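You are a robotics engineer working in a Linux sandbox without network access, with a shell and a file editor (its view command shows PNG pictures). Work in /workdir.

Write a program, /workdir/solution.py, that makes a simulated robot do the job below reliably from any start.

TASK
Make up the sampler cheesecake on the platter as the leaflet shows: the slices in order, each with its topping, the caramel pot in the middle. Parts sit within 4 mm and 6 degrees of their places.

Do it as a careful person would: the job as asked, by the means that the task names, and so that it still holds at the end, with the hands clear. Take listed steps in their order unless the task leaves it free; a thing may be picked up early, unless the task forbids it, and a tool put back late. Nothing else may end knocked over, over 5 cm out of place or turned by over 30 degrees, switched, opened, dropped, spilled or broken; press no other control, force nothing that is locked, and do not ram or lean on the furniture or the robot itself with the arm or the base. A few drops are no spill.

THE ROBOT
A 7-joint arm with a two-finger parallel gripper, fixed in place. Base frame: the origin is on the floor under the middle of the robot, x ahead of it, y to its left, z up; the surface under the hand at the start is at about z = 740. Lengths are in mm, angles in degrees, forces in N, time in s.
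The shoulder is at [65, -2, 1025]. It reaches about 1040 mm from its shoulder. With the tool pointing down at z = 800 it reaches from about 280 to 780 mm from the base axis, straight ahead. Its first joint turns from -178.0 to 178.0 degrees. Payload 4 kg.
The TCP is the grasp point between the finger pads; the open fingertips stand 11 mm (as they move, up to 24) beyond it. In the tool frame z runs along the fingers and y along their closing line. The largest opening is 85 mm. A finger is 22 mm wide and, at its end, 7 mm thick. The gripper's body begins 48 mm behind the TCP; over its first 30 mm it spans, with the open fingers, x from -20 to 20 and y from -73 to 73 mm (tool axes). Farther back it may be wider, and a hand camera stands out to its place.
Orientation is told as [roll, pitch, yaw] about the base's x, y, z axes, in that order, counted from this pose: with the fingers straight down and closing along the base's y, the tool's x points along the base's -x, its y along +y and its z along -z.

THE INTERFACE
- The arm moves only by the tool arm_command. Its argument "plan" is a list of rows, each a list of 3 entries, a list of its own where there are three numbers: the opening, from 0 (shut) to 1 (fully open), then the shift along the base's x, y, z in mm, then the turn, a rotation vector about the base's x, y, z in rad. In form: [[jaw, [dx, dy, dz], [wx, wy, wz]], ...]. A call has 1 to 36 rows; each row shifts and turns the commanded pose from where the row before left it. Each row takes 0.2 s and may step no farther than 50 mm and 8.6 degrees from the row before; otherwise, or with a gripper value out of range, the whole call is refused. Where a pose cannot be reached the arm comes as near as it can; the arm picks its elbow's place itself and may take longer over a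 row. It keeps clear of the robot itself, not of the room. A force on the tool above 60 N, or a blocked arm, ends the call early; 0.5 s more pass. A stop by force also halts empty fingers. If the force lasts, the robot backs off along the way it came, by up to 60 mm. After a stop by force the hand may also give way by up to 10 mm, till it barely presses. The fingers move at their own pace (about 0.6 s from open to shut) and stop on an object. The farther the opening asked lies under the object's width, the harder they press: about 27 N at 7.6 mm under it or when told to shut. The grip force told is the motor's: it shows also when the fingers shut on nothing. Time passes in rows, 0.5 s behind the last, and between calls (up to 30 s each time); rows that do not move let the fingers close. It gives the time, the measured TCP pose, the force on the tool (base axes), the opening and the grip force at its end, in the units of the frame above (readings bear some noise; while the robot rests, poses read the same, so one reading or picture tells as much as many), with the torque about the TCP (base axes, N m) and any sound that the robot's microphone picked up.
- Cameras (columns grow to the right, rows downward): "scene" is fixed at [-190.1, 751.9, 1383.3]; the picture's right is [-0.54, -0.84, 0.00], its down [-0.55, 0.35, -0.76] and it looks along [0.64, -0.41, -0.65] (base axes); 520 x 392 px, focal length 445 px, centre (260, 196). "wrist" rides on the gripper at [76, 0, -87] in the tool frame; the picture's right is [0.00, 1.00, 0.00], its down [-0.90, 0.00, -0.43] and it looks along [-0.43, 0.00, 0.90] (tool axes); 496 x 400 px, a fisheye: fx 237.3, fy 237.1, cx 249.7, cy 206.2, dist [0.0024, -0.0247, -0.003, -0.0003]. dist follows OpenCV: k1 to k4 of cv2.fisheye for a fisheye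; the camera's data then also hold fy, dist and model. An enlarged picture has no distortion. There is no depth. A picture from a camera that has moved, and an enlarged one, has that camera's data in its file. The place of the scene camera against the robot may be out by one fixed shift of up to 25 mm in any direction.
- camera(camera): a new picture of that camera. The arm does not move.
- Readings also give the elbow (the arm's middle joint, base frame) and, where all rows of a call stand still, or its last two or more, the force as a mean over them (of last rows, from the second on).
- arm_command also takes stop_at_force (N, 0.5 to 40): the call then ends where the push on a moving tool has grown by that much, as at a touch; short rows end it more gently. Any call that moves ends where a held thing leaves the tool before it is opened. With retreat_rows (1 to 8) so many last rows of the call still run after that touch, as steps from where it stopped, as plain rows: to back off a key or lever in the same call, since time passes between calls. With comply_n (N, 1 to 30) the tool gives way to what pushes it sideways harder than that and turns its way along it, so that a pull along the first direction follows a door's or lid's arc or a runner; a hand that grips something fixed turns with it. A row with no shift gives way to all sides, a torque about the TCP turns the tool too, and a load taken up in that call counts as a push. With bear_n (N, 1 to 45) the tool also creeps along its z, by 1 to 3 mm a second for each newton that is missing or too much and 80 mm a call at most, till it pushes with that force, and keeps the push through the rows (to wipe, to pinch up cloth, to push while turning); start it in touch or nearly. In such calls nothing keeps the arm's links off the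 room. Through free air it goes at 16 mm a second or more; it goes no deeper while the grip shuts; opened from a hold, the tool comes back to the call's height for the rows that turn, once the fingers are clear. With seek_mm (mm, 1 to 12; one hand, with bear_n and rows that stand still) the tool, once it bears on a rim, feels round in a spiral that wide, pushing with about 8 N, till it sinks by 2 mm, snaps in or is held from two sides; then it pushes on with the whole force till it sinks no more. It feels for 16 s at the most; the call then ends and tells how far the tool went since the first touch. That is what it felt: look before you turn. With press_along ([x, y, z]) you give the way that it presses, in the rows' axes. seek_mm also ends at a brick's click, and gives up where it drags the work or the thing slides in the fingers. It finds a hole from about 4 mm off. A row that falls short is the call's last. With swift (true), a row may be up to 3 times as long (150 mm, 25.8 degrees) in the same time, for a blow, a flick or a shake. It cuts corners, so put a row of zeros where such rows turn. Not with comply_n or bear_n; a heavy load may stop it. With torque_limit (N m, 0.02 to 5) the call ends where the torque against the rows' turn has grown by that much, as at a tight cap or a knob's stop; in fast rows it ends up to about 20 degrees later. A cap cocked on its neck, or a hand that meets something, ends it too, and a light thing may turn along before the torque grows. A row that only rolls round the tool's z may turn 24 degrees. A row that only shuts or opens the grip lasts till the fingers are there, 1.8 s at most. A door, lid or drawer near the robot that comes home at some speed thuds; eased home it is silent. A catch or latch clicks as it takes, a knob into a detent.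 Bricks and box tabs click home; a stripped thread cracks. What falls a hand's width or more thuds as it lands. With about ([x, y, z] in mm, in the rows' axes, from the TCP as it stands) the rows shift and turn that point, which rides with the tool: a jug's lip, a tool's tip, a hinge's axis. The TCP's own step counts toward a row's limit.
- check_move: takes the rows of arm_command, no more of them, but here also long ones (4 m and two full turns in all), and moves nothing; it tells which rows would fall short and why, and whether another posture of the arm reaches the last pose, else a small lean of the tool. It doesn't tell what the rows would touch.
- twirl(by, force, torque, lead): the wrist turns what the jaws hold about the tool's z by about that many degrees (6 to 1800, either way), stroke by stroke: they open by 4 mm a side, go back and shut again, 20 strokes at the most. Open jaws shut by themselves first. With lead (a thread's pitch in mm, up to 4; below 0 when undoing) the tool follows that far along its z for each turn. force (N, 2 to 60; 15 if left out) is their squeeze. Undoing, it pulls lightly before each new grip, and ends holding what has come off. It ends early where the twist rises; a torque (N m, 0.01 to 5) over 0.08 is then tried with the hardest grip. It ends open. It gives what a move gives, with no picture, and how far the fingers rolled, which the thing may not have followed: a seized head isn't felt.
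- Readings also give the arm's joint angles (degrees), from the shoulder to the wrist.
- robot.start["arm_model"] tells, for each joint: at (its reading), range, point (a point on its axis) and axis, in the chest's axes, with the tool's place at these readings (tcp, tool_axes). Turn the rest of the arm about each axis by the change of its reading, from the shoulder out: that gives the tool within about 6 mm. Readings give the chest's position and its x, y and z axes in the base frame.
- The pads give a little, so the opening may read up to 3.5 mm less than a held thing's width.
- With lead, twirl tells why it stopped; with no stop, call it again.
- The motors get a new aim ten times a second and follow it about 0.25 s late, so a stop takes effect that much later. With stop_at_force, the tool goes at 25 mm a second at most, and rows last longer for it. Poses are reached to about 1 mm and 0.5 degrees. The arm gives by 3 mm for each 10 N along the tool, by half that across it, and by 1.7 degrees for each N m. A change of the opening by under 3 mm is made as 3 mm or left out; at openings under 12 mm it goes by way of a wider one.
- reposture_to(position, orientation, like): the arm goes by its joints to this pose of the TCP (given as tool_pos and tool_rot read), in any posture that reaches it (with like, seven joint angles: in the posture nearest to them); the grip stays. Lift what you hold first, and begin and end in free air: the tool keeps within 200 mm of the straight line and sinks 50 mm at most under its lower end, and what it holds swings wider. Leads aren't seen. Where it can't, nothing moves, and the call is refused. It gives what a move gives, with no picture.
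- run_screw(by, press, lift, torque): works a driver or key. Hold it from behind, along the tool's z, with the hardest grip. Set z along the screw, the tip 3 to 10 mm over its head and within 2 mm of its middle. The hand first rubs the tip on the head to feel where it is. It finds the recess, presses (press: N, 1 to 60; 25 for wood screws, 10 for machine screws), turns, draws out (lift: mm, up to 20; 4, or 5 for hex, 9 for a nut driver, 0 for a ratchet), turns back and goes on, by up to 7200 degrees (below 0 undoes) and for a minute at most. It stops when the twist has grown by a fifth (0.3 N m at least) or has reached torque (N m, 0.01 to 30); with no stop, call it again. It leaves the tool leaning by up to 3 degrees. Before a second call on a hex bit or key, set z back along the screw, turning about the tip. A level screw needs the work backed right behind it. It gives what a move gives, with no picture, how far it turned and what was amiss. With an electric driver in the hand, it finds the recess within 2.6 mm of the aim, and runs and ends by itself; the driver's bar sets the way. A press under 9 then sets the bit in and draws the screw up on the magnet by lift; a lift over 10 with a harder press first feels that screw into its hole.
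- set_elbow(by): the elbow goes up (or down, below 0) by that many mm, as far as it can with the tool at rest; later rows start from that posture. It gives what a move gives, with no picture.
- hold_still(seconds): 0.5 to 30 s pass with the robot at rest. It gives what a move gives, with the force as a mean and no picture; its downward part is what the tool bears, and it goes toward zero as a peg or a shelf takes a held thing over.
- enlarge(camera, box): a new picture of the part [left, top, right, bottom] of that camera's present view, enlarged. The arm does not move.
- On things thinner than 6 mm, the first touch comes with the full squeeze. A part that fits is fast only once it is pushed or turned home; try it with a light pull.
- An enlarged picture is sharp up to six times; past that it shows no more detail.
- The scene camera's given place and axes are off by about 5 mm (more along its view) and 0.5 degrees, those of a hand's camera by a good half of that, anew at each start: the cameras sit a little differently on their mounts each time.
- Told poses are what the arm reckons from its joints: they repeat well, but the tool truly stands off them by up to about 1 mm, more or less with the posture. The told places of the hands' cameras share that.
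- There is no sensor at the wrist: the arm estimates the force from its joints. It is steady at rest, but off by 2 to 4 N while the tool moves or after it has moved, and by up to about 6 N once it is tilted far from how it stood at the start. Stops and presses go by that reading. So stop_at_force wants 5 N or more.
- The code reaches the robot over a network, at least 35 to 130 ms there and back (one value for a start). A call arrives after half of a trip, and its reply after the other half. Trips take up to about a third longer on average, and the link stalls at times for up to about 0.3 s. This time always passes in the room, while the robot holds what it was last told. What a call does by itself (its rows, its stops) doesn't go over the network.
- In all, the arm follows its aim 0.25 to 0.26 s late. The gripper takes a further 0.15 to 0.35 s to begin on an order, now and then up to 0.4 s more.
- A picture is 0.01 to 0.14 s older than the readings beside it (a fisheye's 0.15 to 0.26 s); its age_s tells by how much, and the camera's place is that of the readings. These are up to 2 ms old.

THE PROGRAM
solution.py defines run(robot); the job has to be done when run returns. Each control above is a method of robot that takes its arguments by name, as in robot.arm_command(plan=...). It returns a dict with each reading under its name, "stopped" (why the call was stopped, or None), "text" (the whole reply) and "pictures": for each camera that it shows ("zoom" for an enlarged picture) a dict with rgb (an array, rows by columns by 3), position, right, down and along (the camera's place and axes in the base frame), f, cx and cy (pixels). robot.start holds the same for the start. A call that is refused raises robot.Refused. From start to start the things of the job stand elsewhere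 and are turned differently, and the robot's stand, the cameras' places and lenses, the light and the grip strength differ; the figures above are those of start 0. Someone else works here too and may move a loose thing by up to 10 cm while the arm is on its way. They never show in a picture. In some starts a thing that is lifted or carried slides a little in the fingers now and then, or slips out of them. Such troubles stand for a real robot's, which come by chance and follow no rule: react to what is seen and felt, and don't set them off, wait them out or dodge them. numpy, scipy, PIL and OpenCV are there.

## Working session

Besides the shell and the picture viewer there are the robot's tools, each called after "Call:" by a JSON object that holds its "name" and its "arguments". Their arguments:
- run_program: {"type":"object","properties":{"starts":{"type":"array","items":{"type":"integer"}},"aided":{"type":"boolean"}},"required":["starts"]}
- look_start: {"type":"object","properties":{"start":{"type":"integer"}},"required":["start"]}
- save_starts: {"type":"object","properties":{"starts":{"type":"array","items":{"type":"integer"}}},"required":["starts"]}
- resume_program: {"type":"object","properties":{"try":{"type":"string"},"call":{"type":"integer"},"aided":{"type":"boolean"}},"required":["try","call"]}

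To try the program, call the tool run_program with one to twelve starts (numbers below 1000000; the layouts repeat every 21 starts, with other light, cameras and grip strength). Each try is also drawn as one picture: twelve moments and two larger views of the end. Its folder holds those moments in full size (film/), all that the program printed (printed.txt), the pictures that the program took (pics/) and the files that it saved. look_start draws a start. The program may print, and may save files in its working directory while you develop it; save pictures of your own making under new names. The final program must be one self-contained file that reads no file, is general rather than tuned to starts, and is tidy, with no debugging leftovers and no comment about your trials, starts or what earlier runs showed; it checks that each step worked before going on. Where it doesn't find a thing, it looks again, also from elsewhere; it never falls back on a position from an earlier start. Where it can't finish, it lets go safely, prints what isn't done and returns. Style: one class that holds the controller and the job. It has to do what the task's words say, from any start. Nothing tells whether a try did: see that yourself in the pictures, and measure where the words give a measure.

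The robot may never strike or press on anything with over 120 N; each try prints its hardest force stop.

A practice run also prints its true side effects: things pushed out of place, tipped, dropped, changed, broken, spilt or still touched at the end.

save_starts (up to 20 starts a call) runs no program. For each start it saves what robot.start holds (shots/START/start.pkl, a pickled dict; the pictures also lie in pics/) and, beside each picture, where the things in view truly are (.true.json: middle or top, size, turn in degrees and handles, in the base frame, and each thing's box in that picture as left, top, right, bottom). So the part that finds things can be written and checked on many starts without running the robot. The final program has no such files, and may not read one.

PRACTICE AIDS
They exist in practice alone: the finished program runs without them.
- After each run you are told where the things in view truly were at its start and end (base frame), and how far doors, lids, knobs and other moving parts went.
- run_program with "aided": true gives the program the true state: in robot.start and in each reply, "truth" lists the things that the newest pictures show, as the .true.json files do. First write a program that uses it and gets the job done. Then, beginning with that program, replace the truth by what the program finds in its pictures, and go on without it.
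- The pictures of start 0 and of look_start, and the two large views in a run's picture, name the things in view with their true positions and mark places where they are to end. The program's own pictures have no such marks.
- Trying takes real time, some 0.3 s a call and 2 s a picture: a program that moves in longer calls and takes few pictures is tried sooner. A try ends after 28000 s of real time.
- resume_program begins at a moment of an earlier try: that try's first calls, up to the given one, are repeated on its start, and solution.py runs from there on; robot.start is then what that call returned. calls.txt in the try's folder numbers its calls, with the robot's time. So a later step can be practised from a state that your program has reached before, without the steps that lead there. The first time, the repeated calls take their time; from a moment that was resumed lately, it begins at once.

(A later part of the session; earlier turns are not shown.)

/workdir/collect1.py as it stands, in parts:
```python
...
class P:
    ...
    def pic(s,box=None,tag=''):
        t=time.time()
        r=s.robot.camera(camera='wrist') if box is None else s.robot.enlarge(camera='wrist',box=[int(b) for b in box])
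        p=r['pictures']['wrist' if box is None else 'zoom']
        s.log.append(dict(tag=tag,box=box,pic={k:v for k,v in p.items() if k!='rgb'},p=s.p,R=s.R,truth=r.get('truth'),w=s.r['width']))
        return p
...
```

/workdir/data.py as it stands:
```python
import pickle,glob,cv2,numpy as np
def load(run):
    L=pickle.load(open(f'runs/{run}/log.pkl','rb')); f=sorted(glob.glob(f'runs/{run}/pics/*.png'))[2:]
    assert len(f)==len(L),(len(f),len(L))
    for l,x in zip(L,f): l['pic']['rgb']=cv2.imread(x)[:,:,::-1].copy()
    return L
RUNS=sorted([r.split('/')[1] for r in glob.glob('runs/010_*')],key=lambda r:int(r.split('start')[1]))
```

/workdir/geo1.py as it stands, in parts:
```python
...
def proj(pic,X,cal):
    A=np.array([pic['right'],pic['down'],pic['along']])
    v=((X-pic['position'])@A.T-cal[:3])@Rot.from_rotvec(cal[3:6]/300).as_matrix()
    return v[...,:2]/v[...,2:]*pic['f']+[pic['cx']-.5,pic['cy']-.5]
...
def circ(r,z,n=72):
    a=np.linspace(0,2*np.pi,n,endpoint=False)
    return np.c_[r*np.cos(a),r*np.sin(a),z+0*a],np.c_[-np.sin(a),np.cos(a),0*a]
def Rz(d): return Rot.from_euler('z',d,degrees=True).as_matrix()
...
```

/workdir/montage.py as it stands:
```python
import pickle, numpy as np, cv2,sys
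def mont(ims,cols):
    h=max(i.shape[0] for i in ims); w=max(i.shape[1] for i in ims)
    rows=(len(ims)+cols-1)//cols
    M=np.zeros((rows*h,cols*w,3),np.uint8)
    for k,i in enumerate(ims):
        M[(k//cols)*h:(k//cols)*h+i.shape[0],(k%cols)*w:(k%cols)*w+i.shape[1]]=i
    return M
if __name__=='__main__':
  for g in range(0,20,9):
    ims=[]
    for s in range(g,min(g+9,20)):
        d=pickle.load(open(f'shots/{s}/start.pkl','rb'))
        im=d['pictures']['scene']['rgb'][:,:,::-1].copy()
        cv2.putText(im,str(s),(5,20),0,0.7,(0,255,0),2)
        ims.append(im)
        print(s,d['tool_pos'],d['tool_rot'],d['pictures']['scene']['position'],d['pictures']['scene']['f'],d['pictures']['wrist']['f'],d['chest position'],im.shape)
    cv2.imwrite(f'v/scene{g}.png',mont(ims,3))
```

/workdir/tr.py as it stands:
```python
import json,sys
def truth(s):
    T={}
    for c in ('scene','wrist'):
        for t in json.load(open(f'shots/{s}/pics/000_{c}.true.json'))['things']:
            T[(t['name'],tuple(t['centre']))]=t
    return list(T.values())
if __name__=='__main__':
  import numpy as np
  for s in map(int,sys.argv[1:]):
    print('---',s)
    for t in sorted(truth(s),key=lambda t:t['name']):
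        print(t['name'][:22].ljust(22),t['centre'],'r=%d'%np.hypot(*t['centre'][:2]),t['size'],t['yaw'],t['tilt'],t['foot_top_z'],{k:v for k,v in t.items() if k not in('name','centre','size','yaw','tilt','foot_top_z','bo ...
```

View /workdir/v/a.png

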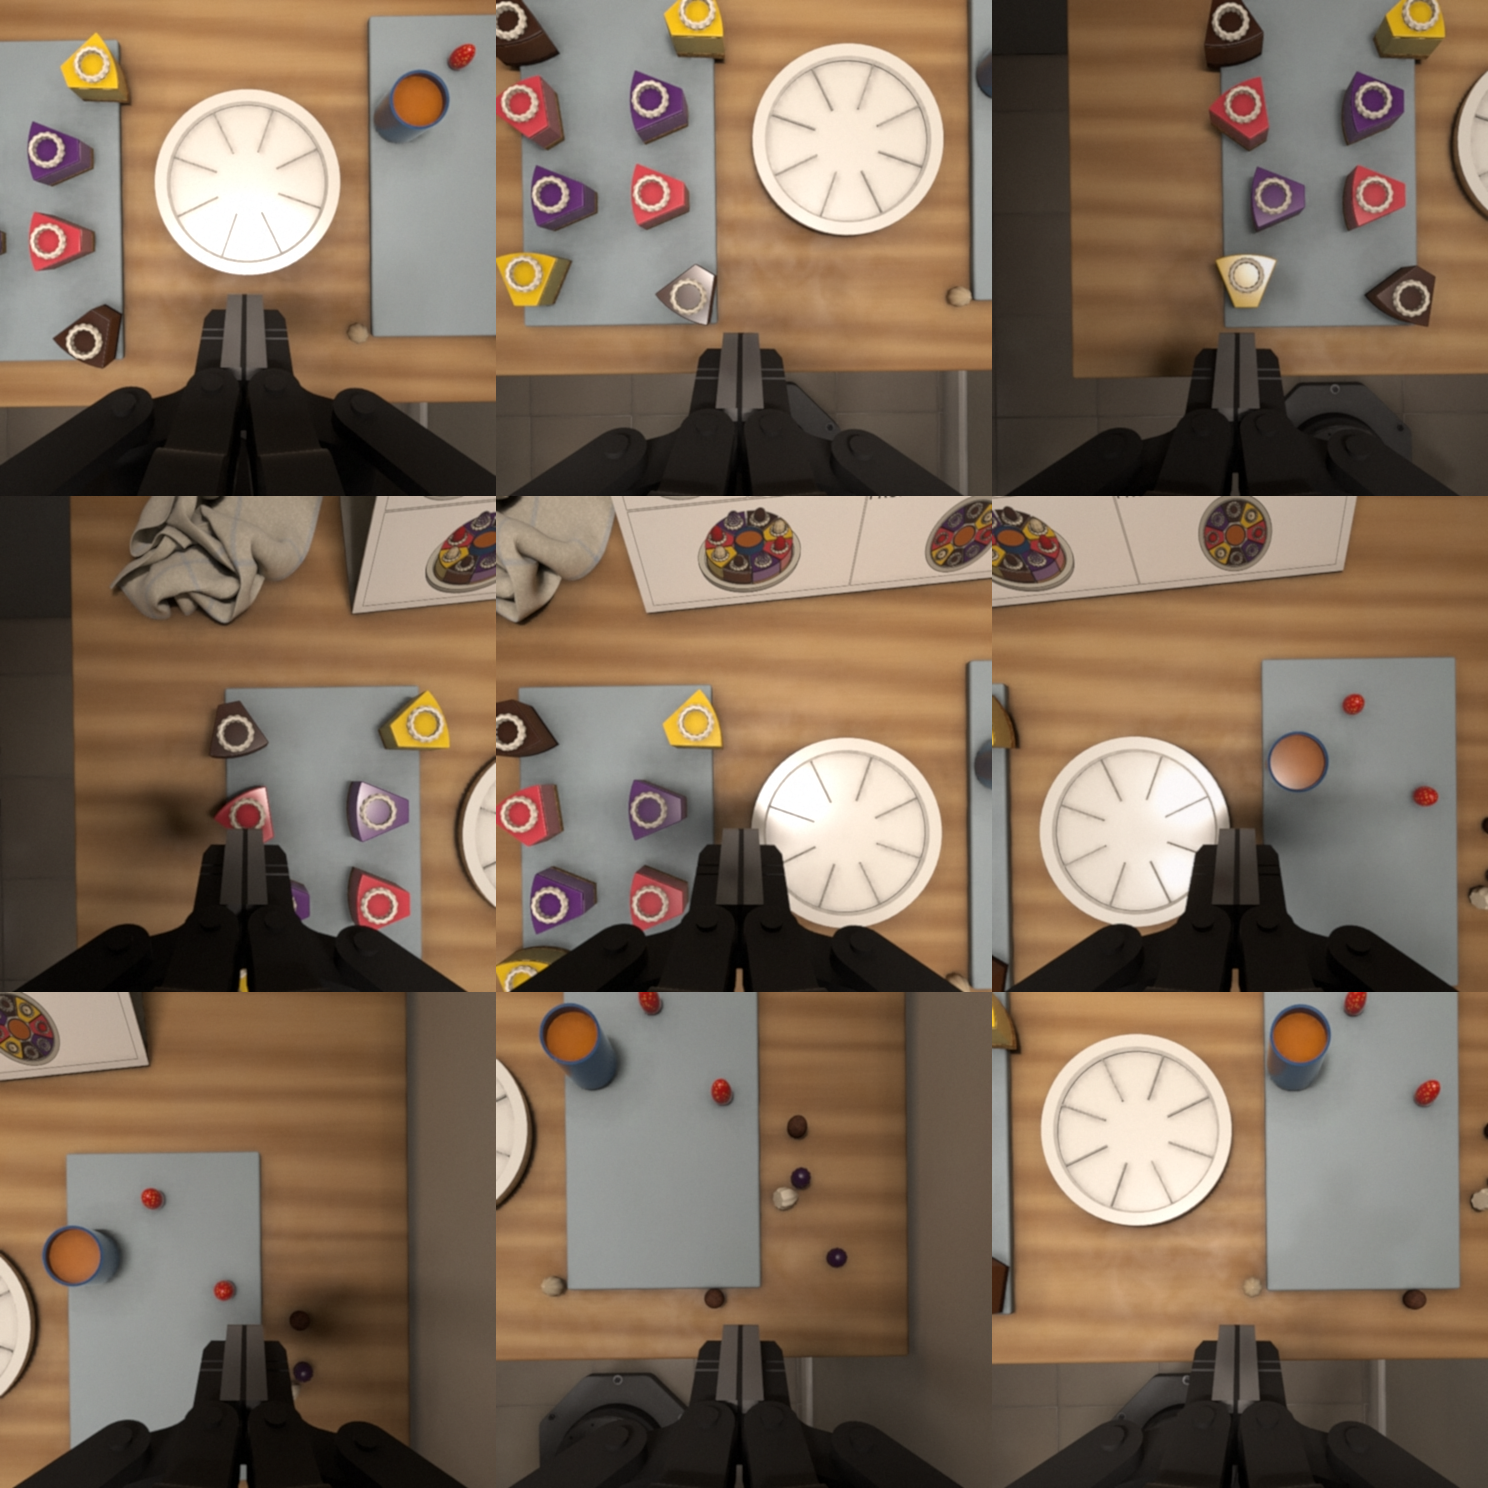

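```bash
cd /workdir && cat geo3.py geo4.py | head -70; cat > col1.py <<'E'
from geo1 import *
from data import *
import collections
np.set_printoptions(precision=2,suppress=True,linewidth=170)
def samp(pic,X):
    u=proj(pic,X,np.zeros(6)); ok=(u>3).all(1)&(u<492).all(1)&~((u[:,1]>320)&(abs(u[:,0]-248)<90))&(u[:,1]<385)
    u=u[ok].round().astype(int); return cv2.GaussianBlur(pic['rgb'].astype('f'),(0,0),1)[u[:,1],u[:,0]]
def ch(c): c=np.log(c+4); return np.c_[c[:,0]-c[:,1],c[:,2]-c[:,1],c.mean(1)]
for run in RUNS:
    L=load(run); S=collections.defaultdict(list)
    print(run,[ (np.round(l['touch'][0][2],1),l['touch'][1][2],l['touch'][2]) for l in L if 'touch' in l])
    for l in L:
        if l['tag']!='survey': continue
        for t in l['truth']:
            c=np.array(t['centre'],float); n=t['name']
            if 'platter' in n: X=circ(90,0)[0]+[c[0],c[1],757]; S['wood'].append(samp(l['pic'],circ(108,0)[0]+[c[0],c[1],740]))
            elif 'board' in n: X=circ(15,5)[0]+c
            elif 'slice' in n:
                R=Rz(t['yaw']); X=(circ(5,15)[0]+[5,0,0])@R.T+c; S['ring'].append(samp(l['pic'],(circ(14,20.5)[0]+[5,0,0])@R.T+c)) if t['tilt']==0 else 0; n=n[:5]+'S'
            elif 'pot' in n: X=circ(15,20)[0]+c
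            else: X=circ(4,0,12)[0]+c
            S[n].append(samp(l['pic'],X))
    W=np.median(ch(np.vstack(S['ribbed platter'])),0); print('  white',W,end=' ')
    for n in ('wood','slice board','ring','strawS','lemonS','chocoS','blackS','strawberry','meringue','truffle','blackberry','caramel pot'):
        if n in S: print(n[:7],np.median(ch(np.vstack(S[n])),0)-W,end=' ')
    print()
E
python3 col1.py
```

```text
from geo1 import *
np.set_printoptions(precision=2,suppress=True,linewidth=150)
L=pickle.load(open('runs/006_start0/log.pkl','rb'))
cal=np.load('cal0b.npy')[4:10]
pics=[l['pic'] for l in L if l['tag'] in('slice','pre')]
n=len(pics)
# slice frame: x radial from the cake centre. params: pose(4), inner, gap, Rout, ztop, zcrust, ringx, rin, rout, amp_in, amp_out, phase, ringz
def model(x,k):
    inner,gap,Ro,zt,zc,rx,ri,ro,ai,ao,ph,zr=x[4:16]
    off=x[16+3*k:19+3*k]
    s,c=np.sin(np.pi/8),np.cos(np.pi/8)
    yi=(inner*s-gap)/c; am=np.pi/8-np.arcsin(gap/Ro)
    Xs=[];Ts=[];N=[]
    R=Rz(x[3]); cam=(pics[k]['position']-x[:3])@R+[55,0,0]
    def line(a,b,m,nrm):
        a,b=np.array(a,float),np.array(b,float); t=np.linspace(.1,.9,m)[:,None]; X=a+t*(b-a); Xs.append(X); Ts.append(np.tile((b-a)/np.linalg.norm(b-a),(m,1))); N.append(nrm(X))
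    fac=lambda nr:(lambda X:((cam-X)@np.array(nr))/np.linalg.norm(cam-X,axis=1))
    for z,f in ((zt,lambda v:abs(v)>.05),(zc,lambda v:v>.25)):
        line([inner,-yi,z],[inner,yi,z],8,lambda X:f(fac([-1,0,0])(X)))
        for sg in (1,-1):
            line([inner,sg*yi,z],[Ro*np.cos(am),sg*Ro*np.sin(am),z],14,lambda X:f(fac([-s,sg*c,0])(X)))
        a=np.linspace(-am,am,18)*.9; X=np.c_[Ro*np.cos(a),Ro*np.sin(a),z+0*a]; Xs.append(X); Ts.append(np.c_[-np.sin(a),np.cos(a),0*a])
        N.append(f(((cam-X)*np.c_[np.cos(a),np.sin(a),0*a]).sum(1)/np.linalg.norm(cam-X,axis=1)))
    for sg in (1,-1):
        line([inner,sg*yi,zc],[inner,sg*yi,zt],8,lambda X:fac([-1,0,0])(X)*fac([-s,sg*c,0])(X)<0)
        line([Ro*np.cos(am),sg*Ro*np.sin(am),zc],[Ro*np.cos(am),sg*Ro*np.sin(am),zt],8,lambda X:fac([c,sg*s,0])(X)*fac([-s,sg*c,0])(X)<0)
    a=np.linspace(0,2*np.pi,96,endpoint=False)
    for r0,amp in ((ri,ai),(ro,ao)):
        f=lambda a:np.c_[rx+(r0+amp*np.cos(16*a+ph))*np.cos(a),(r0+amp*np.cos(16*a+ph))*np.sin(a),zr+0*a]
        X=f(a); T=f(a+1e-3)-X; Xs.append(X);Ts.append(T/np.linalg.norm(T,axis=1)[:,None]); N.append(np.ones(96,bool))
    X=(np.vstack(Xs)-[55,0,0])@R.T+x[:3]+off
    return X,np.vstack(Ts)@R.T,np.hstack(N),np.zeros(len(X),bool),cal
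x=np.r_[302,449,751.7,-116,30,1.7,80,34,7,62,12.5,15,0,0,0,41,np.zeros(3*n)]
sig=np.r_[np.full(16,10.),np.full(3*n,.1)]; sig[15]=.001; sig[6]=.001
x=fit(pics,model,x,sig,[3,2,1.5,1]); print(x[:16]); x[12:14]=-.3,.4
x=fit(pics,model,x,sig,[1,.7,.6],range(1,7)); print(x[:16],x[16:].reshape(-1,3))
from geo1 import *
L=pickle.load(open('runs/006_start0/log.pkl','rb'))
cal=np.load('cal0b.npy')[4:10]
pics=[l['pic'] for l in L if l['tag'] in('slice','pre')]
c=np.array([301.55,449.2,751.7]); R=Rz(-116.3)
def rect(pic,o,a,b,ra,rb,s=10):
    A,B=np.meshgrid(np.arange(ra[0],ra[1],1/s),np.arange(rb[1],rb[0],-1/s))
    X=(np.array(o)+A[...,None]*np.array(a)+B[...,None]*np.array(b)-[55,0,0])@R.T+c
    u=proj(pic,X,cal).astype('f'); im=cv2.remap(np.clip(255*(pic['rgb'][:,:,::-1]/255.)**.7,0,255).astype(np.uint8),u[...,0],u[...,1],cv2.INTER_CUBIC)
    ov=im.copy()
    for v in range(-100,100,5):
        if ra[0]<v<ra[1]: cv2.line(ov,(int((v-ra[0])*s),0),(int((v-ra[0])*s),999),(0,255,0),1); cv2.putText(im,str(v),(int((v-ra[0])*s),12),0,.4,(255,255,255))
        if rb[0]<v<rb[1]: cv2.line(ov,(0,int((rb[1]-v)*s)),(999,int((rb[1]-v)*s)),(0,255,0),1); cv2.putText(im,str(v),(0,int((rb[1]-v)*s)),0,.4,(255,255,255))
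    return cv2.addWeighted(im,.7,ov,.3,0)
ims=[rect(pics[4],[0,0,34],[1,0,0],[0,1,0],(23,87),(-32,32)),rect(pics[4],[0,0,41],[1,0,0],[0,1,0],(23,87),(-32,32)),
 rect(pics[2],[30,0,0],[0,1,0],[0,0,1],(-32,32),(-12,52)),rect(pics[1],[0,0,41],[1,0,0],[0,1,0],(23,87),(-32,32))]
cv2.imwrite('v/a.png',mont(ims,2))
010_start0 [(np.float64(775.9), 6.3, 25.4)]
  white [ 0.04 -0.06  5.23] wood [ 0.21 -0.26 -0.61] slice b [-0.1   0.07 -0.4 ] ring [ 0.09 -0.03 -0.37] strawS [ 0.95  0.15 -0.8 ] lemonS [ 0.17 -1.43 -0.74] chocoS [ 0.31 -0.12 -1.65] blackS [ 0.52  0.76 -1.08] strawbe [ 1.35 -0.25 -1.51] meringu [ 0.07 -0.12 -0.56] truffle [ 0.41 -0.26 -1.53] blackbe [ 0.36  0.49 -1.67] caramel [nan nan nan] 
010_start3 [(np.float64(780.9), 15.9, 26.0)]
  white [-0.   -0.01  5.29] wood [ 0.21 -0.25 -0.61] ring [ 0.06 -0.04 -0.37] strawS [ 0.94  0.15 -0.77] lemonS [ 0.19 -1.61 -0.74] chocoS [ 0.35 -0.19 -1.67] blackS [ 0.55  0.79 -1.14] strawbe [ 1.31 -0.12 -1.37] meringu [ 0.05 -0.11 -0.4 ] truffle [ 0.4  -0.25 -1.57] blackbe [ 0.32  0.46 -1.49] 
010_start7 [(np.float64(776.0), 6.7, 25.2)]
  white [ 0.08 -0.13  5.2 ] wood [ 0.21 -0.26 -0.63] ring [ 0.05 -0.03 -0.24] strawS [ 0.91  0.14 -0.75] lemonS [ 0.19 -1.78 -0.8 ] chocoS [ 0.26 -0.1  -1.22] blackS [ 0.53  0.75 -1.02] strawbe [ 1.14 -0.15 -1.36] meringu [ 0.05 -0.1  -0.37] truffle [ 0.42 -0.29 -1.57] blackbe [ 0.41  0.52 -1.76] 
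010_start10 [(np.float64(776.1), 4.8, 25.2)]
  white [ 0.06 -0.09  5.2 ] wood [ 0.21 -0.26 -0.63] ring [ 0.03 -0.04 -0.19] strawS [ 0.91  0.14 -0.81] lemonS [ 0.17 -1.62 -0.75] chocoS [ 0.39 -0.22 -1.56] blackS [ 0.56  0.8  -1.07] strawbe [ 1.25 -0.23 -1.41] meringu [ 0.06 -0.12 -0.42] truffle [ 0.4  -0.27 -1.57] blackbe [ 0.44  0.6  -1.71] 
010_start11 [(np.float64(775.6), 3.9, 25.4)]
  white [ 0.03 -0.09  5.24] wood [ 0.21 -0.26 -0.64] ring [ 0.13 -0.02 -0.48] strawS [ 0.92  0.13 -0.69] lemonS [ 0.19 -1.26 -0.76] chocoS [ 0.39 -0.23 -1.74] blackS [ 0.58  0.81 -1.11] strawbe [ 1.12 -0.2  -1.28] meringu [ 0.05 -0.1  -0.44] truffle [ 0.39 -0.25 -1.61] blackbe [ 0.32  0.41 -1.3 ] 
010_start13 [(np.float64(777.9), 8.9, 25.6)]
  white [ 0.07 -0.08  5.45] wood [ 0.2  -0.26 -0.61] ring [ 0.05 -0.03 -0.32] strawS [ 1.    0.16 -0.85] lemonS [ 0.17 -1.39 -0.69] chocoS [ 0.27 -0.1  -1.45] blackS [ 0.44  0.64 -1.03] strawbe [ 1.18 -0.22 -1.35] meringu [ 0.08 -0.14 -0.49] truffle [ 0.4  -0.24 -1.65] blackbe [ 0.5   0.49 -1.89] 
010_start15 [(np.float64(775.9), 4.3, 26.4)]
  white [ 0.03 -0.05  5.49] wood [ 0.2  -0.26 -0.6 ] ring [ 0.04 -0.02 -0.17] strawS [ 1.01  0.16 -0.87] lemonS [ 0.17 -1.56 -0.77] chocoS [ 0.35 -0.16 -1.57] blackS [ 0.56  0.79 -1.03] strawbe [ 1.22 -0.16 -1.31] meringu [ 0.05 -0.09 -0.43] truffle [ 0.39 -0.23 -1.56] blackbe [ 0.41  0.54 -1.63] 
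010_start16 [(np.float64(775.5), 7.0, 25.2)]
  white [ 0.04 -0.06  5.5 ] wood [ 0.21 -0.26 -0.63] ring [ 0.13 -0.03 -0.51] strawS [ 0.93  0.15 -0.78] lemonS [ 0.17 -1.29 -0.66] chocoS [ 0.23 -0.07 -1.43] blackS [ 0.33  0.52 -0.99] strawbe [ 1.06 -0.15 -1.13] meringu [ 0.05 -0.1  -0.3 ] truffle [ 0.37 -0.22 -1.34] blackbe [ 0.34  0.48 -1.51] caramel [nan nan nan] 
numpy/_core/fromnumeric.py:3860: RuntimeWarning: Mean of empty slice.
  return _methods._mean(a, axis=axis, dtype=dtype,
numpy/_core/_methods.py:136: RuntimeWarning: invalid value encountered in divide
  ret = um.true_divide(
```

```bash
cd /workdir && cat > lay.py <<'E'
from tr import truth
import numpy as np
for s in range(21):
    T=truth(s)+truth(s+21 if s+21<40 else s); T=list({(t['name'],round(t['centre'][0]/9),round(t['centre'][1]/9)):t for t in T}.values())
    pl=[t for t in T if 'platter' in t['name']]; bd=[t for t in T if 'board' in t['name']]
    out=[f"{t['name'][:6]}{'S' if 'slice' in t['name'] else ''}:{t['tilt']}@r{np.hypot(t['centre'][0]-60,t['centre'][1]):.0f}" for t in T if t['tilt']>3 and 'cloth' not in t['name']]
    print(s,pl[0]['centre'],pl[0]['yaw'],[(b['yaw']) for b in bd],len(T),out)
E
python3 lay.py; python3 - <<'E'
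import json
print(json.load(open('/workdir/runs/010_start0/pics/'+sorted(__import__('os').listdir('/workdir/runs/010_start0/pics'))[6])))
E
cat > show4.py <<'E'
import sys,cv2,numpy as np,pickle
from data import *
from montage import mont
L=pickle.load(open('runs/006_start0/log.pkl','rb'))
print([(l['tag'],l['w']) for l in L])
ims=[l['pic']['rgb'][:,:,::-1] for l in L[-4:]]
L=load('010_start0'); ims+=[l['pic']['rgb'][:,:,::-1] for l in L if l['tag']=='fingers']+[l['pic']['rgb'][:,:,::-1] for l in L if l['tag']=='platter'][1:2]
cv2.imwrite('v/a.png',mont([(255*(i/255)**.6).astype('u1') for i in ims],3))
E
python3 show4.py
```

```text
0 [464.0, 384.0, 748.0] -41.0 [-45.0] 18 ['chocolS:17@r425', 'truffl:104@r438']
1 [509.0, 364.0, 748.0] -50.0 [] 17 ['blackb:101@r507', 'blackb:101@r750']
2 [532.0, 313.0, 748.0] 43.0 [] 16 []
3 [570.0, -105.0, 748.0] -91.0 [] 16 ['lemon S:16@r575', 'truffl:162@r476', 'blackb:101@r415']
4 [387.0, 303.0, 748.0] -37.0 [] 16 []
5 [619.0, 404.0, 748.0] 34.0 [] 16 []
6 [566.0, 420.0, 748.0] 50.0 [] 16 ['blackb:87@r518']
7 [476.0, 335.0, 748.0] -139.0 [] 16 ['chocolS:17@r749', 'strawbS:26@r775', 'truffl:103@r441']
8 [502.0, 428.0, 748.0] 55.0 [] 18 []
9 [464.0, 401.0, 748.0] -45.0 [] 16 ['blackb:101@r470']
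10 [546.0, 307.0, 748.0] -45.0 [] 16 ['chocolS:17@r756', 'mering:90@r696']
11 [529.0, 412.0, 748.0] 136.0 [] 16 ['chocolS:18@r394', 'truffl:104@r423', 'blackb:101@r446']
12 [555.0, 408.0, 748.0] 140.0 [] 16 ['chocolS:17@r777', 'mering:90@r525']
13 [501.0, 424.0, 748.0] -42.0 [] 17 ['mering:116@r656']
14 [484.0, 395.0, 748.0] -47.0 [] 16 ['strawbS:16@r605', 'blackb:87@r552']
15 [484.0, 486.0, 748.0] -46.0 [] 16 ['lemon S:12@r670', 'chocolS:17@r465', 'truffl:87@r716']
16 [463.0, 322.0, 748.0] -45.0 [] 18 ['strawb:105@r630', 'mering:90@r434']
17 [518.0, 309.0, 748.0] 125.0 [] 16 ['truffl:104@r460']
18 [500.0, 303.0, 748.0] -51.0 [] 16 ['chocolS:18@r373', 'truffl:88@r469']
19 [542.0, 308.0, 748.0] -44.0 [] 16 ['lemon S:16@r561', 'chocolS:18@r385', 'blackb:87@r494']
20 [499.0, 286.0, 748.0] -45.0 [] 16 ['blackb:101@r542']
{'position': [282.8, 357.0, 1151.1], 'right': [0.6889, -0.7249, 0.0023], 'down': [-0.7249, -0.6888, 0.0072], 'along': [-0.0036, -0.0067, -1.0], 'f': 386.0, 'cx': 247.0, 'cy': 288.3, 'age_s': 0.227}
[('platter', 85.0), ('platter', 85.0), ('rim', 85.0), ('rim', 85.0), ('platter', 85.0), ('platter', 85.0), ('platter', 85.0), ('platter', 85.0), ('rim', 85.0), ('rim', 85.0), ('platter', 85.0), ('platter', 85.0), ('platter', 85.0), ('slice', 85.0), ('slice', 85.0), ('slice', 85.0), ('slice', 85.0), ('slice', 85.0), ('slice', 85.0), ('pre', 68.2), ('held', 48.0), ('', 48.0), ('after', 67.9)]
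```

View /workdir/v/a.png

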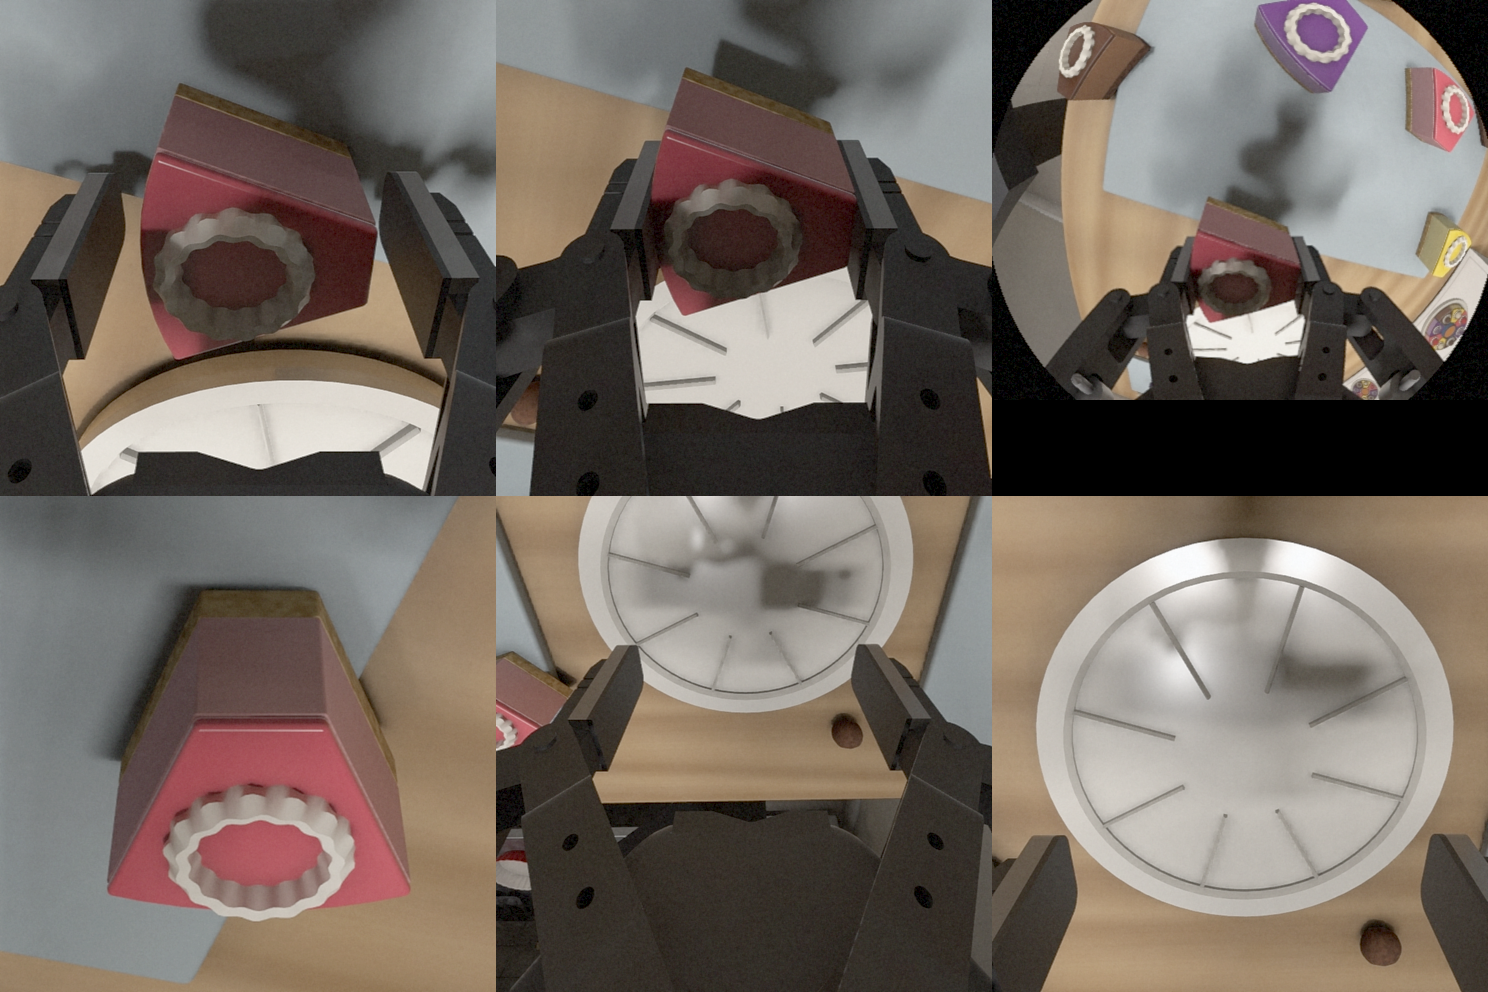

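```bash
cd /workdir && mkdir -p src && cat > src/a_geo.py <<'E'
"""Make up the sampler cheesecake: find the parts with the hand camera and set them on the platter.

Lengths are in mm, angles in degrees. A thing is a namespace with a kind, a flavour and a pose (pos, rot),
whose origin is the middle of its foot; a slice's x axis runs from its narrow end to its round end.
"""
from functools import lru_cache
from itertools import product
from types import SimpleNamespace

import cv2
import numpy as np
from scipy import ndimage
from scipy.spatial.transform import Rotation

# The leaflet: flavours counter-clockwise (twice round), and the toppings in the order in which they go on.
FLAVOURS = ("strawberry", "lemon", "chocolate", "blackberry")
TOPPINGS = {"chocolate": "truffle", "strawberry": "strawberry", "blackberry": "blackberry", "lemon": "meringue"}

TABLE_Z = 740.0
BOARD_HEIGHT = 10.0
PLATTER_RADIUS, RIM_RADIUS, RIM_HEIGHT, FLOOR_HEIGHT = 96.0, 84.0, 17.0, 12.0
SLICE_MIDDLE = 55.0                     # from the cake's centre to a slice's origin
SLICE_HEIGHT, CRUST_HEIGHT = 34.5, 8.0
RING_SEAT = np.array([5.0, 0.0, 35.0])  # where the topping stands in a slice's cream ring
RING_RADIUS, RING_TUBE, RING_HEIGHT = 14.0, 3.0, 38.3
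PROFILES = {                            # (height, radius) of the round things
    "platter": ((0, 88), (RIM_HEIGHT, PLATTER_RADIUS)),
    "pot": ((0, 25), (3, 27.3), (50.5, 27.3)),
    "truffle": ((0, 8), (3, 10.1), (11, 10.5), (16.3, 9.1), (20, 5.2), (21.3, 0.5)),
    "blackberry": ((0, 7.5), (3, 10), (11, 10.5), (16, 9.5), (20, 7), (23, 3)),
    "strawberry": ((0, 8), (3, 10.1), (11, 10.5), (19, 8.3), (25, 4.5), (27, 0.5)),
    "meringue": ((0, 8), (3, 10.4), (11, 10.4), (18, 7), (26, 0.5)),
}

UP = np.array([0.0, 0.0, 1.0])
TOOL_DOWN = np.diag([-1.0, 1.0, -1.0])
SHOULDER = np.array([60.0, 0.0, 1025.0])
UPPER_ARM, FOREARM, WRIST_TO_TCP = 420.8, 314.4, 309.5
FULL_OPENING = 85.0
CAMERA_PLACE = np.array([76.0, 0.0, -87.0])
CAMERA_AXES = np.array([[0, 1, 0], [-0.9018, 0, -0.4322], [-0.4322, 0, 0.9018]])


# ---------------------------------------------------------------- geometry

def unit(v):
    return v / np.maximum(np.linalg.norm(v, axis=-1, keepdims=True), 1e-9)


def turn(axis, degrees):
    return Rotation.from_rotvec(np.radians(degrees) * unit(np.asarray(axis, float))).as_matrix()


def heading(degrees):
    return np.array([np.cos(np.radians(degrees)), np.sin(np.radians(degrees)), 0.0])


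def bearing(v):
    return np.degrees(np.arctan2(v[1], v[0]))


def wrap(degrees, period=360.0):
    return (degrees + period / 2) % period - period / 2


def angle_between(a, b):
    return np.degrees(np.arccos(np.clip(unit(a) @ unit(b), -1, 1)))


def swing(a, b):
    """The least rotation that takes direction a to direction b."""
    return turn(np.cross(a, b), angle_between(a, b))


def level_distance(a, b):
    return np.linalg.norm((a - b)[..., :2], axis=-1)


def circle(radius, height, count):
    a = np.linspace(0, 2 * np.pi, count, endpoint=False)
    return np.c_[radius * np.cos(a), radius * np.sin(a), np.full(count, height)]


def make_thing(kind, flavour, pos, rot=np.eye(3)):
    return SimpleNamespace(kind=kind, flavour=flavour, pos=np.array(pos, float), rot=np.array(rot, float))


def posed(thing, pos, rot):
    return make_thing(thing.kind, thing.flavour, pos, rot)


def placed(thing, points):
    """Points of a thing's own frame, in the frame that it stands in."""
    return points @ thing.rot.T + thing.pos


def tilt(thing):
    return angle_between(thing.rot[:, 2], UP)


def is_topping(thing):
    return thing.kind in TOPPINGS.values()


@lru_cache
def slice_plan():
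    """The corners of a slice's foot, counter-clockwise."""
    arc = [80 * heading(a) for a in np.linspace(-21.25, 21.25, 7)]
    return np.array([[30, -10.6, 0], *arc, [30, 10.6, 0]]) - [SLICE_MIDDLE, 0, 0]


@lru_cache
def mesh(kind):
    """Points on a thing's surface, dense enough to stand for it when clearances are checked."""
    if kind == "slice":
        plan = slice_plan()
        rim = np.vstack([np.linspace(a, b, int(np.linalg.norm(b - a) / 5) + 1, endpoint=False)
                         for a, b in zip(plan, np.roll(plan, -1, 0))])
        walls = [rim + z * UP for z in np.linspace(0, SLICE_HEIGHT, 5)]
        return np.vstack(walls + [circle(RING_RADIUS + 1, RING_HEIGHT + RING_TUBE, 16) + RING_SEAT * [1, 1, 0]])
    return np.vstack([circle(r, z, 72 if r > 50 else 24) for z, r in PROFILES[kind]])


def middle(thing):
    points = mesh(thing.kind)
    return placed(thing, (points.min(0) + points.max(0)) / 2)


def lowest(thing):
    return placed(thing, mesh(thing.kind))[:, 2].min()


def radius(thing):
    return np.linalg.norm(placed(thing, mesh(thing.kind)) - middle(thing), axis=1).max()


def fingertip(opening):
    """How far the fingertips stand beyond the TCP; they swing on a four-bar link."""
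    return np.sqrt(57.5 ** 2 - (opening / 2 - 5.5) ** 2) - 33


def hand_boxes(opening):
    """Boxes (low corner, high corner) in the tool frame that enclose pads, links, body, camera and wrist."""
    tip, half = fingertip(opening), opening / 2
    finger = np.array([[[-11, half, tip - 38], [11, half + 7, tip]],
                       [[-8, half, tip - 38], [8, half + 14, tip - 19]],
                       [[-14, half, tip - 60], [14, half + 24, tip - 38]],
                       [[-20, half - 5, -78], [20, max(half + 32, 64), tip - 52]]])
    other = np.sort(finger * [1, -1, 1], axis=1)
    rest = [[[-20, -45, -78], [20, 45, -48]],
            [[-48, -48, -360], [48, 48, -78]],
            [[40, -48, -150], [100, 48, -78]]]
    return np.concatenate([finger, other, rest])


def box_corners(boxes):
    return np.stack([boxes[:, [i, j, k], [0, 1, 2]] for i, j, k in product((0, 1), repeat=3)], axis=1)


def within_reach(pos, rot):
    """Whether the arm, with its elbow up, holds this tool pose with some room left in every joint."""
    x, _, z = rot.T
    arm = pos - WRIST_TO_TCP * z - SHOULDER
    span, out = np.linalg.norm(arm), np.hypot(*arm[:2])
    if not 290 < span < 724 or out < 130:
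        return False
    side = unit(np.cross(arm, UP))
    bend = np.degrees(np.arccos((FOREARM ** 2 + span ** 2 - UPPER_ARM ** 2) / (2 * FOREARM * span)))
    forearm = turn(side, -bend) @ unit(arm)
    flex = np.cross(z, forearm)
    roll = angle_between(np.cross(flex, z), x)
    return 12 < angle_between(forearm, z) < 112 and angle_between(flex, side) < 100 and roll < 158

E
cat > src/b_vis.py <<'E'

# ---------------------------------------------------------------- pictures

def make_view(picture, white, mount):
    """A picture as log colours relative to white, with its camera corrected by the mount's shift and turn."""
    axes = np.array([picture["right"], picture["down"], picture["along"]], float)
    rgb = cv2.GaussianBlur(picture["rgb"].astype(np.float32), (0, 0), 0.9)
    return SimpleNamespace(log=np.log(rgb + 4) - np.float32(white), f=picture["f"],
                           centre=np.array([picture["cx"], picture["cy"]]) - 0.5,
                           eye=np.array(picture["position"]) + mount[:3] @ axes,
                           axes=Rotation.from_rotvec(mount[3:]).as_matrix().T @ axes,
                           clear=np.ones(rgb.shape[:2], np.uint8))


def project(view, points):
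    local = (points - view.eye) @ view.axes.T
    return local[..., :2] / np.maximum(local[..., 2:], 1.0) * view.f + view.centre


def sample(view, points, image=None):
    """The picture's values where these points (an array of rows and columns of them) show."""
    at = np.clip(project(view, points), -9, 9999).astype(np.float32)
    if image is None:
        return cv2.remap(view.log, at, None, cv2.INTER_LINEAR, borderMode=cv2.BORDER_REPLICATE)
    return cv2.remap(image, at, None, cv2.INTER_NEAREST)


def blank_out(view, points, margin=1.0):
    """Mark the convex body round these points as hiding what lies behind it."""
    depth = (points - view.eye) @ view.axes[2]
    if depth.min() > 5:
        hull = cv2.convexHull(np.clip(project(view, points), -9999, 9999).round().astype(np.int32))
        cv2.fillConvexPoly(view.clear, hull, 0)
        cv2.polylines(view.clear, [hull], True, 0, int(min(2 * margin * view.f / depth.mean(), 99)) + 1)


def chroma(log):
    """Redness, blueness and brightness of log colours."""
    return log[..., 0] - log[..., 1], log[..., 2] - log[..., 1], log.mean(-1)


# ---------------------------------------------------------------- fitting shapes to edges

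def slice_edges(eye):
    """Points and tangents of the edges of a slice that show from eye, in the slice's frame."""
    plan = slice_plan()
    ahead = np.roll(plan, -1, 0)
    along = unit(ahead - plan)
    facing = np.sum(np.cross(along, UP) * unit(eye - plan - 17 * UP), axis=1)
    above = eye[2] > SLICE_HEIGHT
    parts = []
    for a, b, tangent, front in zip(plan, ahead, along, facing):
        count = int(np.linalg.norm(b - a) / 3)
        line = a + (np.arange(count)[:, None] + 0.5) / count * (b - a)
        for z, shows in ((SLICE_HEIGHT, above or front > 0), (CRUST_HEIGHT, front > 0.3),
                         (0, front > 0.1 or not above)):
            if shows:
                parts.append((line + z * UP, np.tile(tangent, (count, 1))))
    for corner in plan[facing * np.roll(facing, 1) < 0]:
        if abs(unit(eye - corner)[2]) < 0.95:
            parts.append((corner + np.linspace(4, 31, 8)[:, None] * UP, np.tile(UP, (8, 1))))
    points, tangents = map(np.vstack, zip(*parts))
    if not above:
        return points, tangents
    ray = unit(eye - points)
    at_ring = points + ray * ((RING_HEIGHT - points[:, 2]) / ray[:, 2])[:, None]
    shows = level_distance(at_ring, RING_SEAT) > RING_RADIUS + RING_TUBE + 1
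    spokes = circle(1, 0, 24)
    ring, tangent = RING_SEAT * [1, 1, 0] + RING_HEIGHT * UP + RING_RADIUS * spokes, np.cross(UP, spokes)
    tube = RING_TUBE * unit(np.cross(tangent, eye - ring))
    return np.vstack([points[shows], ring + tube, ring - tube]), np.vstack([tangents[shows], tangent, tangent])


def silhouette(kind, eye, count=48):
    """Points and tangents along the outline of a convex thing as seen from eye, in the thing's frame."""
    points = mesh(kind)
    look = unit(points.mean(0) - eye)
    across = unit(np.cross(look, [0.6, 0.8, 0.01]))
    local = (points - eye) @ np.array([across, np.cross(look, across), look]).T
    flat = (local[:, :2] / local[:, 2:] * 1000).astype(np.float32)
    order = cv2.convexHull(flat, returnPoints=False)[:, 0]
    order = np.r_[order, order[0]]
    run = np.r_[0, np.cumsum(np.linalg.norm(np.diff(flat[order], axis=0), axis=1))]
    at = np.linspace(0, run[-1], 2 * count, endpoint=False)
    loop = np.stack([np.interp(at, run, c) for c in points[order].T], axis=1)
    return loop[::2], unit(loop[1::2] - np.roll(loop[1::2], 1, 0))


def edges(thing, eye):
    """Points on the edges of a thing that show from eye, and the directions across these edges."""
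    local_eye = (eye - thing.pos) @ thing.rot
    if thing.kind == "slice":
        points, tangents = slice_edges(local_eye)
    elif thing.kind == "platter":
        points = np.vstack([circle(r, RIM_HEIGHT, 72) for r in (PLATTER_RADIUS, RIM_RADIUS)])
        tangents = unit(np.cross(UP, points))
    else:
        points, tangents = silhouette(thing.kind, local_eye)
        if thing.kind == "pot" and local_eye[2] > 60:
            rim = circle(PROFILES["pot"][-1][1], PROFILES["pot"][-1][0], 48)
            points, tangents = np.vstack([points, rim]), np.vstack([tangents, unit(np.cross(UP, rim))])
    return placed(thing, points), unit(np.cross(tangents, points - local_eye)) @ thing.rot.T


def find_edges(view, thing, reach):
    """Search across the thing's edges. Gives the points, normals, offsets to the edges found, and their strength."""
    points, normals = edges(thing, view.eye)
    keep = sample(view, points[None], view.clear)[0] > 0
    points, normals = points[keep], normals[keep]
    if not len(points):
        return points, normals, np.zeros(0), np.zeros(0)
    pixel = np.linalg.norm(points.mean(0) - view.eye) / view.f
    step = max(0.7 * pixel, reach / 12, 0.15)
    count = max(int(round(reach / step)), 2)
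    offsets = np.arange(-count - 1, count + 2) * step
    lines = points[:, None] + offsets[:, None] * normals[:, None]
    aside = max(pixel, 0.4) * unit(np.cross(normals, points - view.eye))[:, None]
    colours = sum(sample(view, lines + k * aside) for k in (-1, 0, 1)) / 3
    change = colours[:, 2:] - colours[:, :-2]
    strength = np.linalg.norm(change - 0.6 * change.mean(2, keepdims=True), axis=2)
    offsets = offsets[1:-1]
    best = np.argmax(strength * np.exp(-0.5 * (offsets / reach) ** 2), axis=1)
    rows, inner = np.arange(len(points)), np.clip(best, 1, len(offsets) - 2)
    before, peak, after = (strength[rows, inner + k] for k in (-1, 0, 1))
    between = np.clip(0.5 * (before - after) / np.minimum(before - 2 * peak + after, -1e-6), -1, 1)
    return points, normals, offsets[inner] + step * between, peak / (peak + 0.04)


def edge_equations(view, thing, reach):
    """Weighted equations for a small shift and turn of the thing about its origin that meets the edges found."""
    points, normals, offsets, strength = find_edges(view, thing, reach)
    pixel = np.linalg.norm(thing.pos - view.eye) / view.f
    weights = np.sqrt(strength / (1 + (offsets / (0.5 * reach)) ** 2)) / max(pixel, 0.3)
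    return np.c_[normals, np.cross(points - thing.pos, normals)] * weights[:, None], offsets * weights


def fit(thing, views, reaches, free=(0, 1, 2, 3, 4, 5)):
    """Move a thing onto its edges in the views. Free lists what may change: shifts along and turns about x, y, z."""
    free = list(free)
    damping = np.diag([1.0, 1.0, 1.0, 150.0, 150.0, 150.0])[np.ix_(free, free)]
    for reach in reaches:
        rows, offsets = zip(*(edge_equations(view, thing, reach) for view in views))
        rows, step = np.vstack(rows)[:, free], np.zeros(6)
        step[free] = np.linalg.solve(rows.T @ rows + damping, rows.T @ np.concatenate(offsets))
        thing = posed(thing, thing.pos + step[:3], Rotation.from_rotvec(step[3:]).as_matrix() @ thing.rot)
    return thing


def agreement(thing, views):
    """The share of a thing's edges that the views bear out: near 0.7 or more where it truly is."""
    scores = []
    for view in views:
        slack = max(0.6, np.linalg.norm(thing.pos - view.eye) / view.f)
        _, _, offsets, strength = find_edges(view, thing, 3 * slack)
        scores.append(strength * np.exp(-0.5 * (offsets / slack) ** 2))
    scores = np.concatenate(scores)
    return scores.sum() / max(len(scores), 15)

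E
cat > dev.py <<'E'
import sys,pickle,glob,time
sys.path.insert(0,'/workdir')
import numpy as np
np.set_printoptions(precision=2,suppress=True,linewidth=170)
for f in sorted(glob.glob('/workdir/src/[a-y]_*.py')): exec(compile(open(f).read(),f,'exec'))
from montage import mont
from data import load,RUNS
def rgb_of(v,g=.7):
    im=np.exp(v.log); return np.ascontiguousarray((255*np.clip(im/np.percentile(im,99.5),0,1)**g).astype('u1')[:,:,::-1])
def draw(v,things,col=(0,255,0),mask=True,g=.7):
    im=rgb_of(v,g)
    if mask:
        cs,_=cv2.findContours(1-v.clear,cv2.RETR_LIST,cv2.CHAIN_APPROX_NONE); cv2.drawContours(im,cs,-1,(255,128,0),1)
    for t in things:
        for u in project(v,edges(t,v.eye)[0]):
            if abs(u).max()<2000: cv2.circle(im,(int(u[0]*16),int(u[1]*16)),14,col,-1,cv2.LINE_AA,4)
    return im
def oldview(l,mount=np.zeros(6),white=np.zeros(3)):
    v=make_view(l['pic'],white,mount)
    for c in box_corners(hand_boxes(l['w'])[:9]): blank_out(v,c@l['R'].T+l['p'])
    return v
E
cat > t1.py <<'E'
from dev import *
L=pickle.load(open('runs/006_start0/log.pkl','rb')); L2=load('010_start0')
ls=[L[-4],L[-3]]+[l for l in L2 if l['tag'] in('fingers','first')]+[L2[-1],L2[3]]
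c=np.load('cal0b.npy')[4:10]; m=np.r_[c[:3],c[3:]/300]; print(m)
ims=[]
for l in ls:
    v=make_view(l['pic'],np.zeros(3),m); im=rgb_of(v,.5)
    for c in box_corners(hand_boxes(l['w'])[:9]):
        h=cv2.convexHull(project(v,c@l['R'].T+l['p']).astype('i4')); cv2.polylines(im,[h],True,(0,255,0),1)
    ims.append(im)
cv2.imwrite('v/a.png',mont(ims,3))
E
python3 t1.py
```

```text
[-1.26 -1.04  2.46  0.   -0.    0.  ]
```

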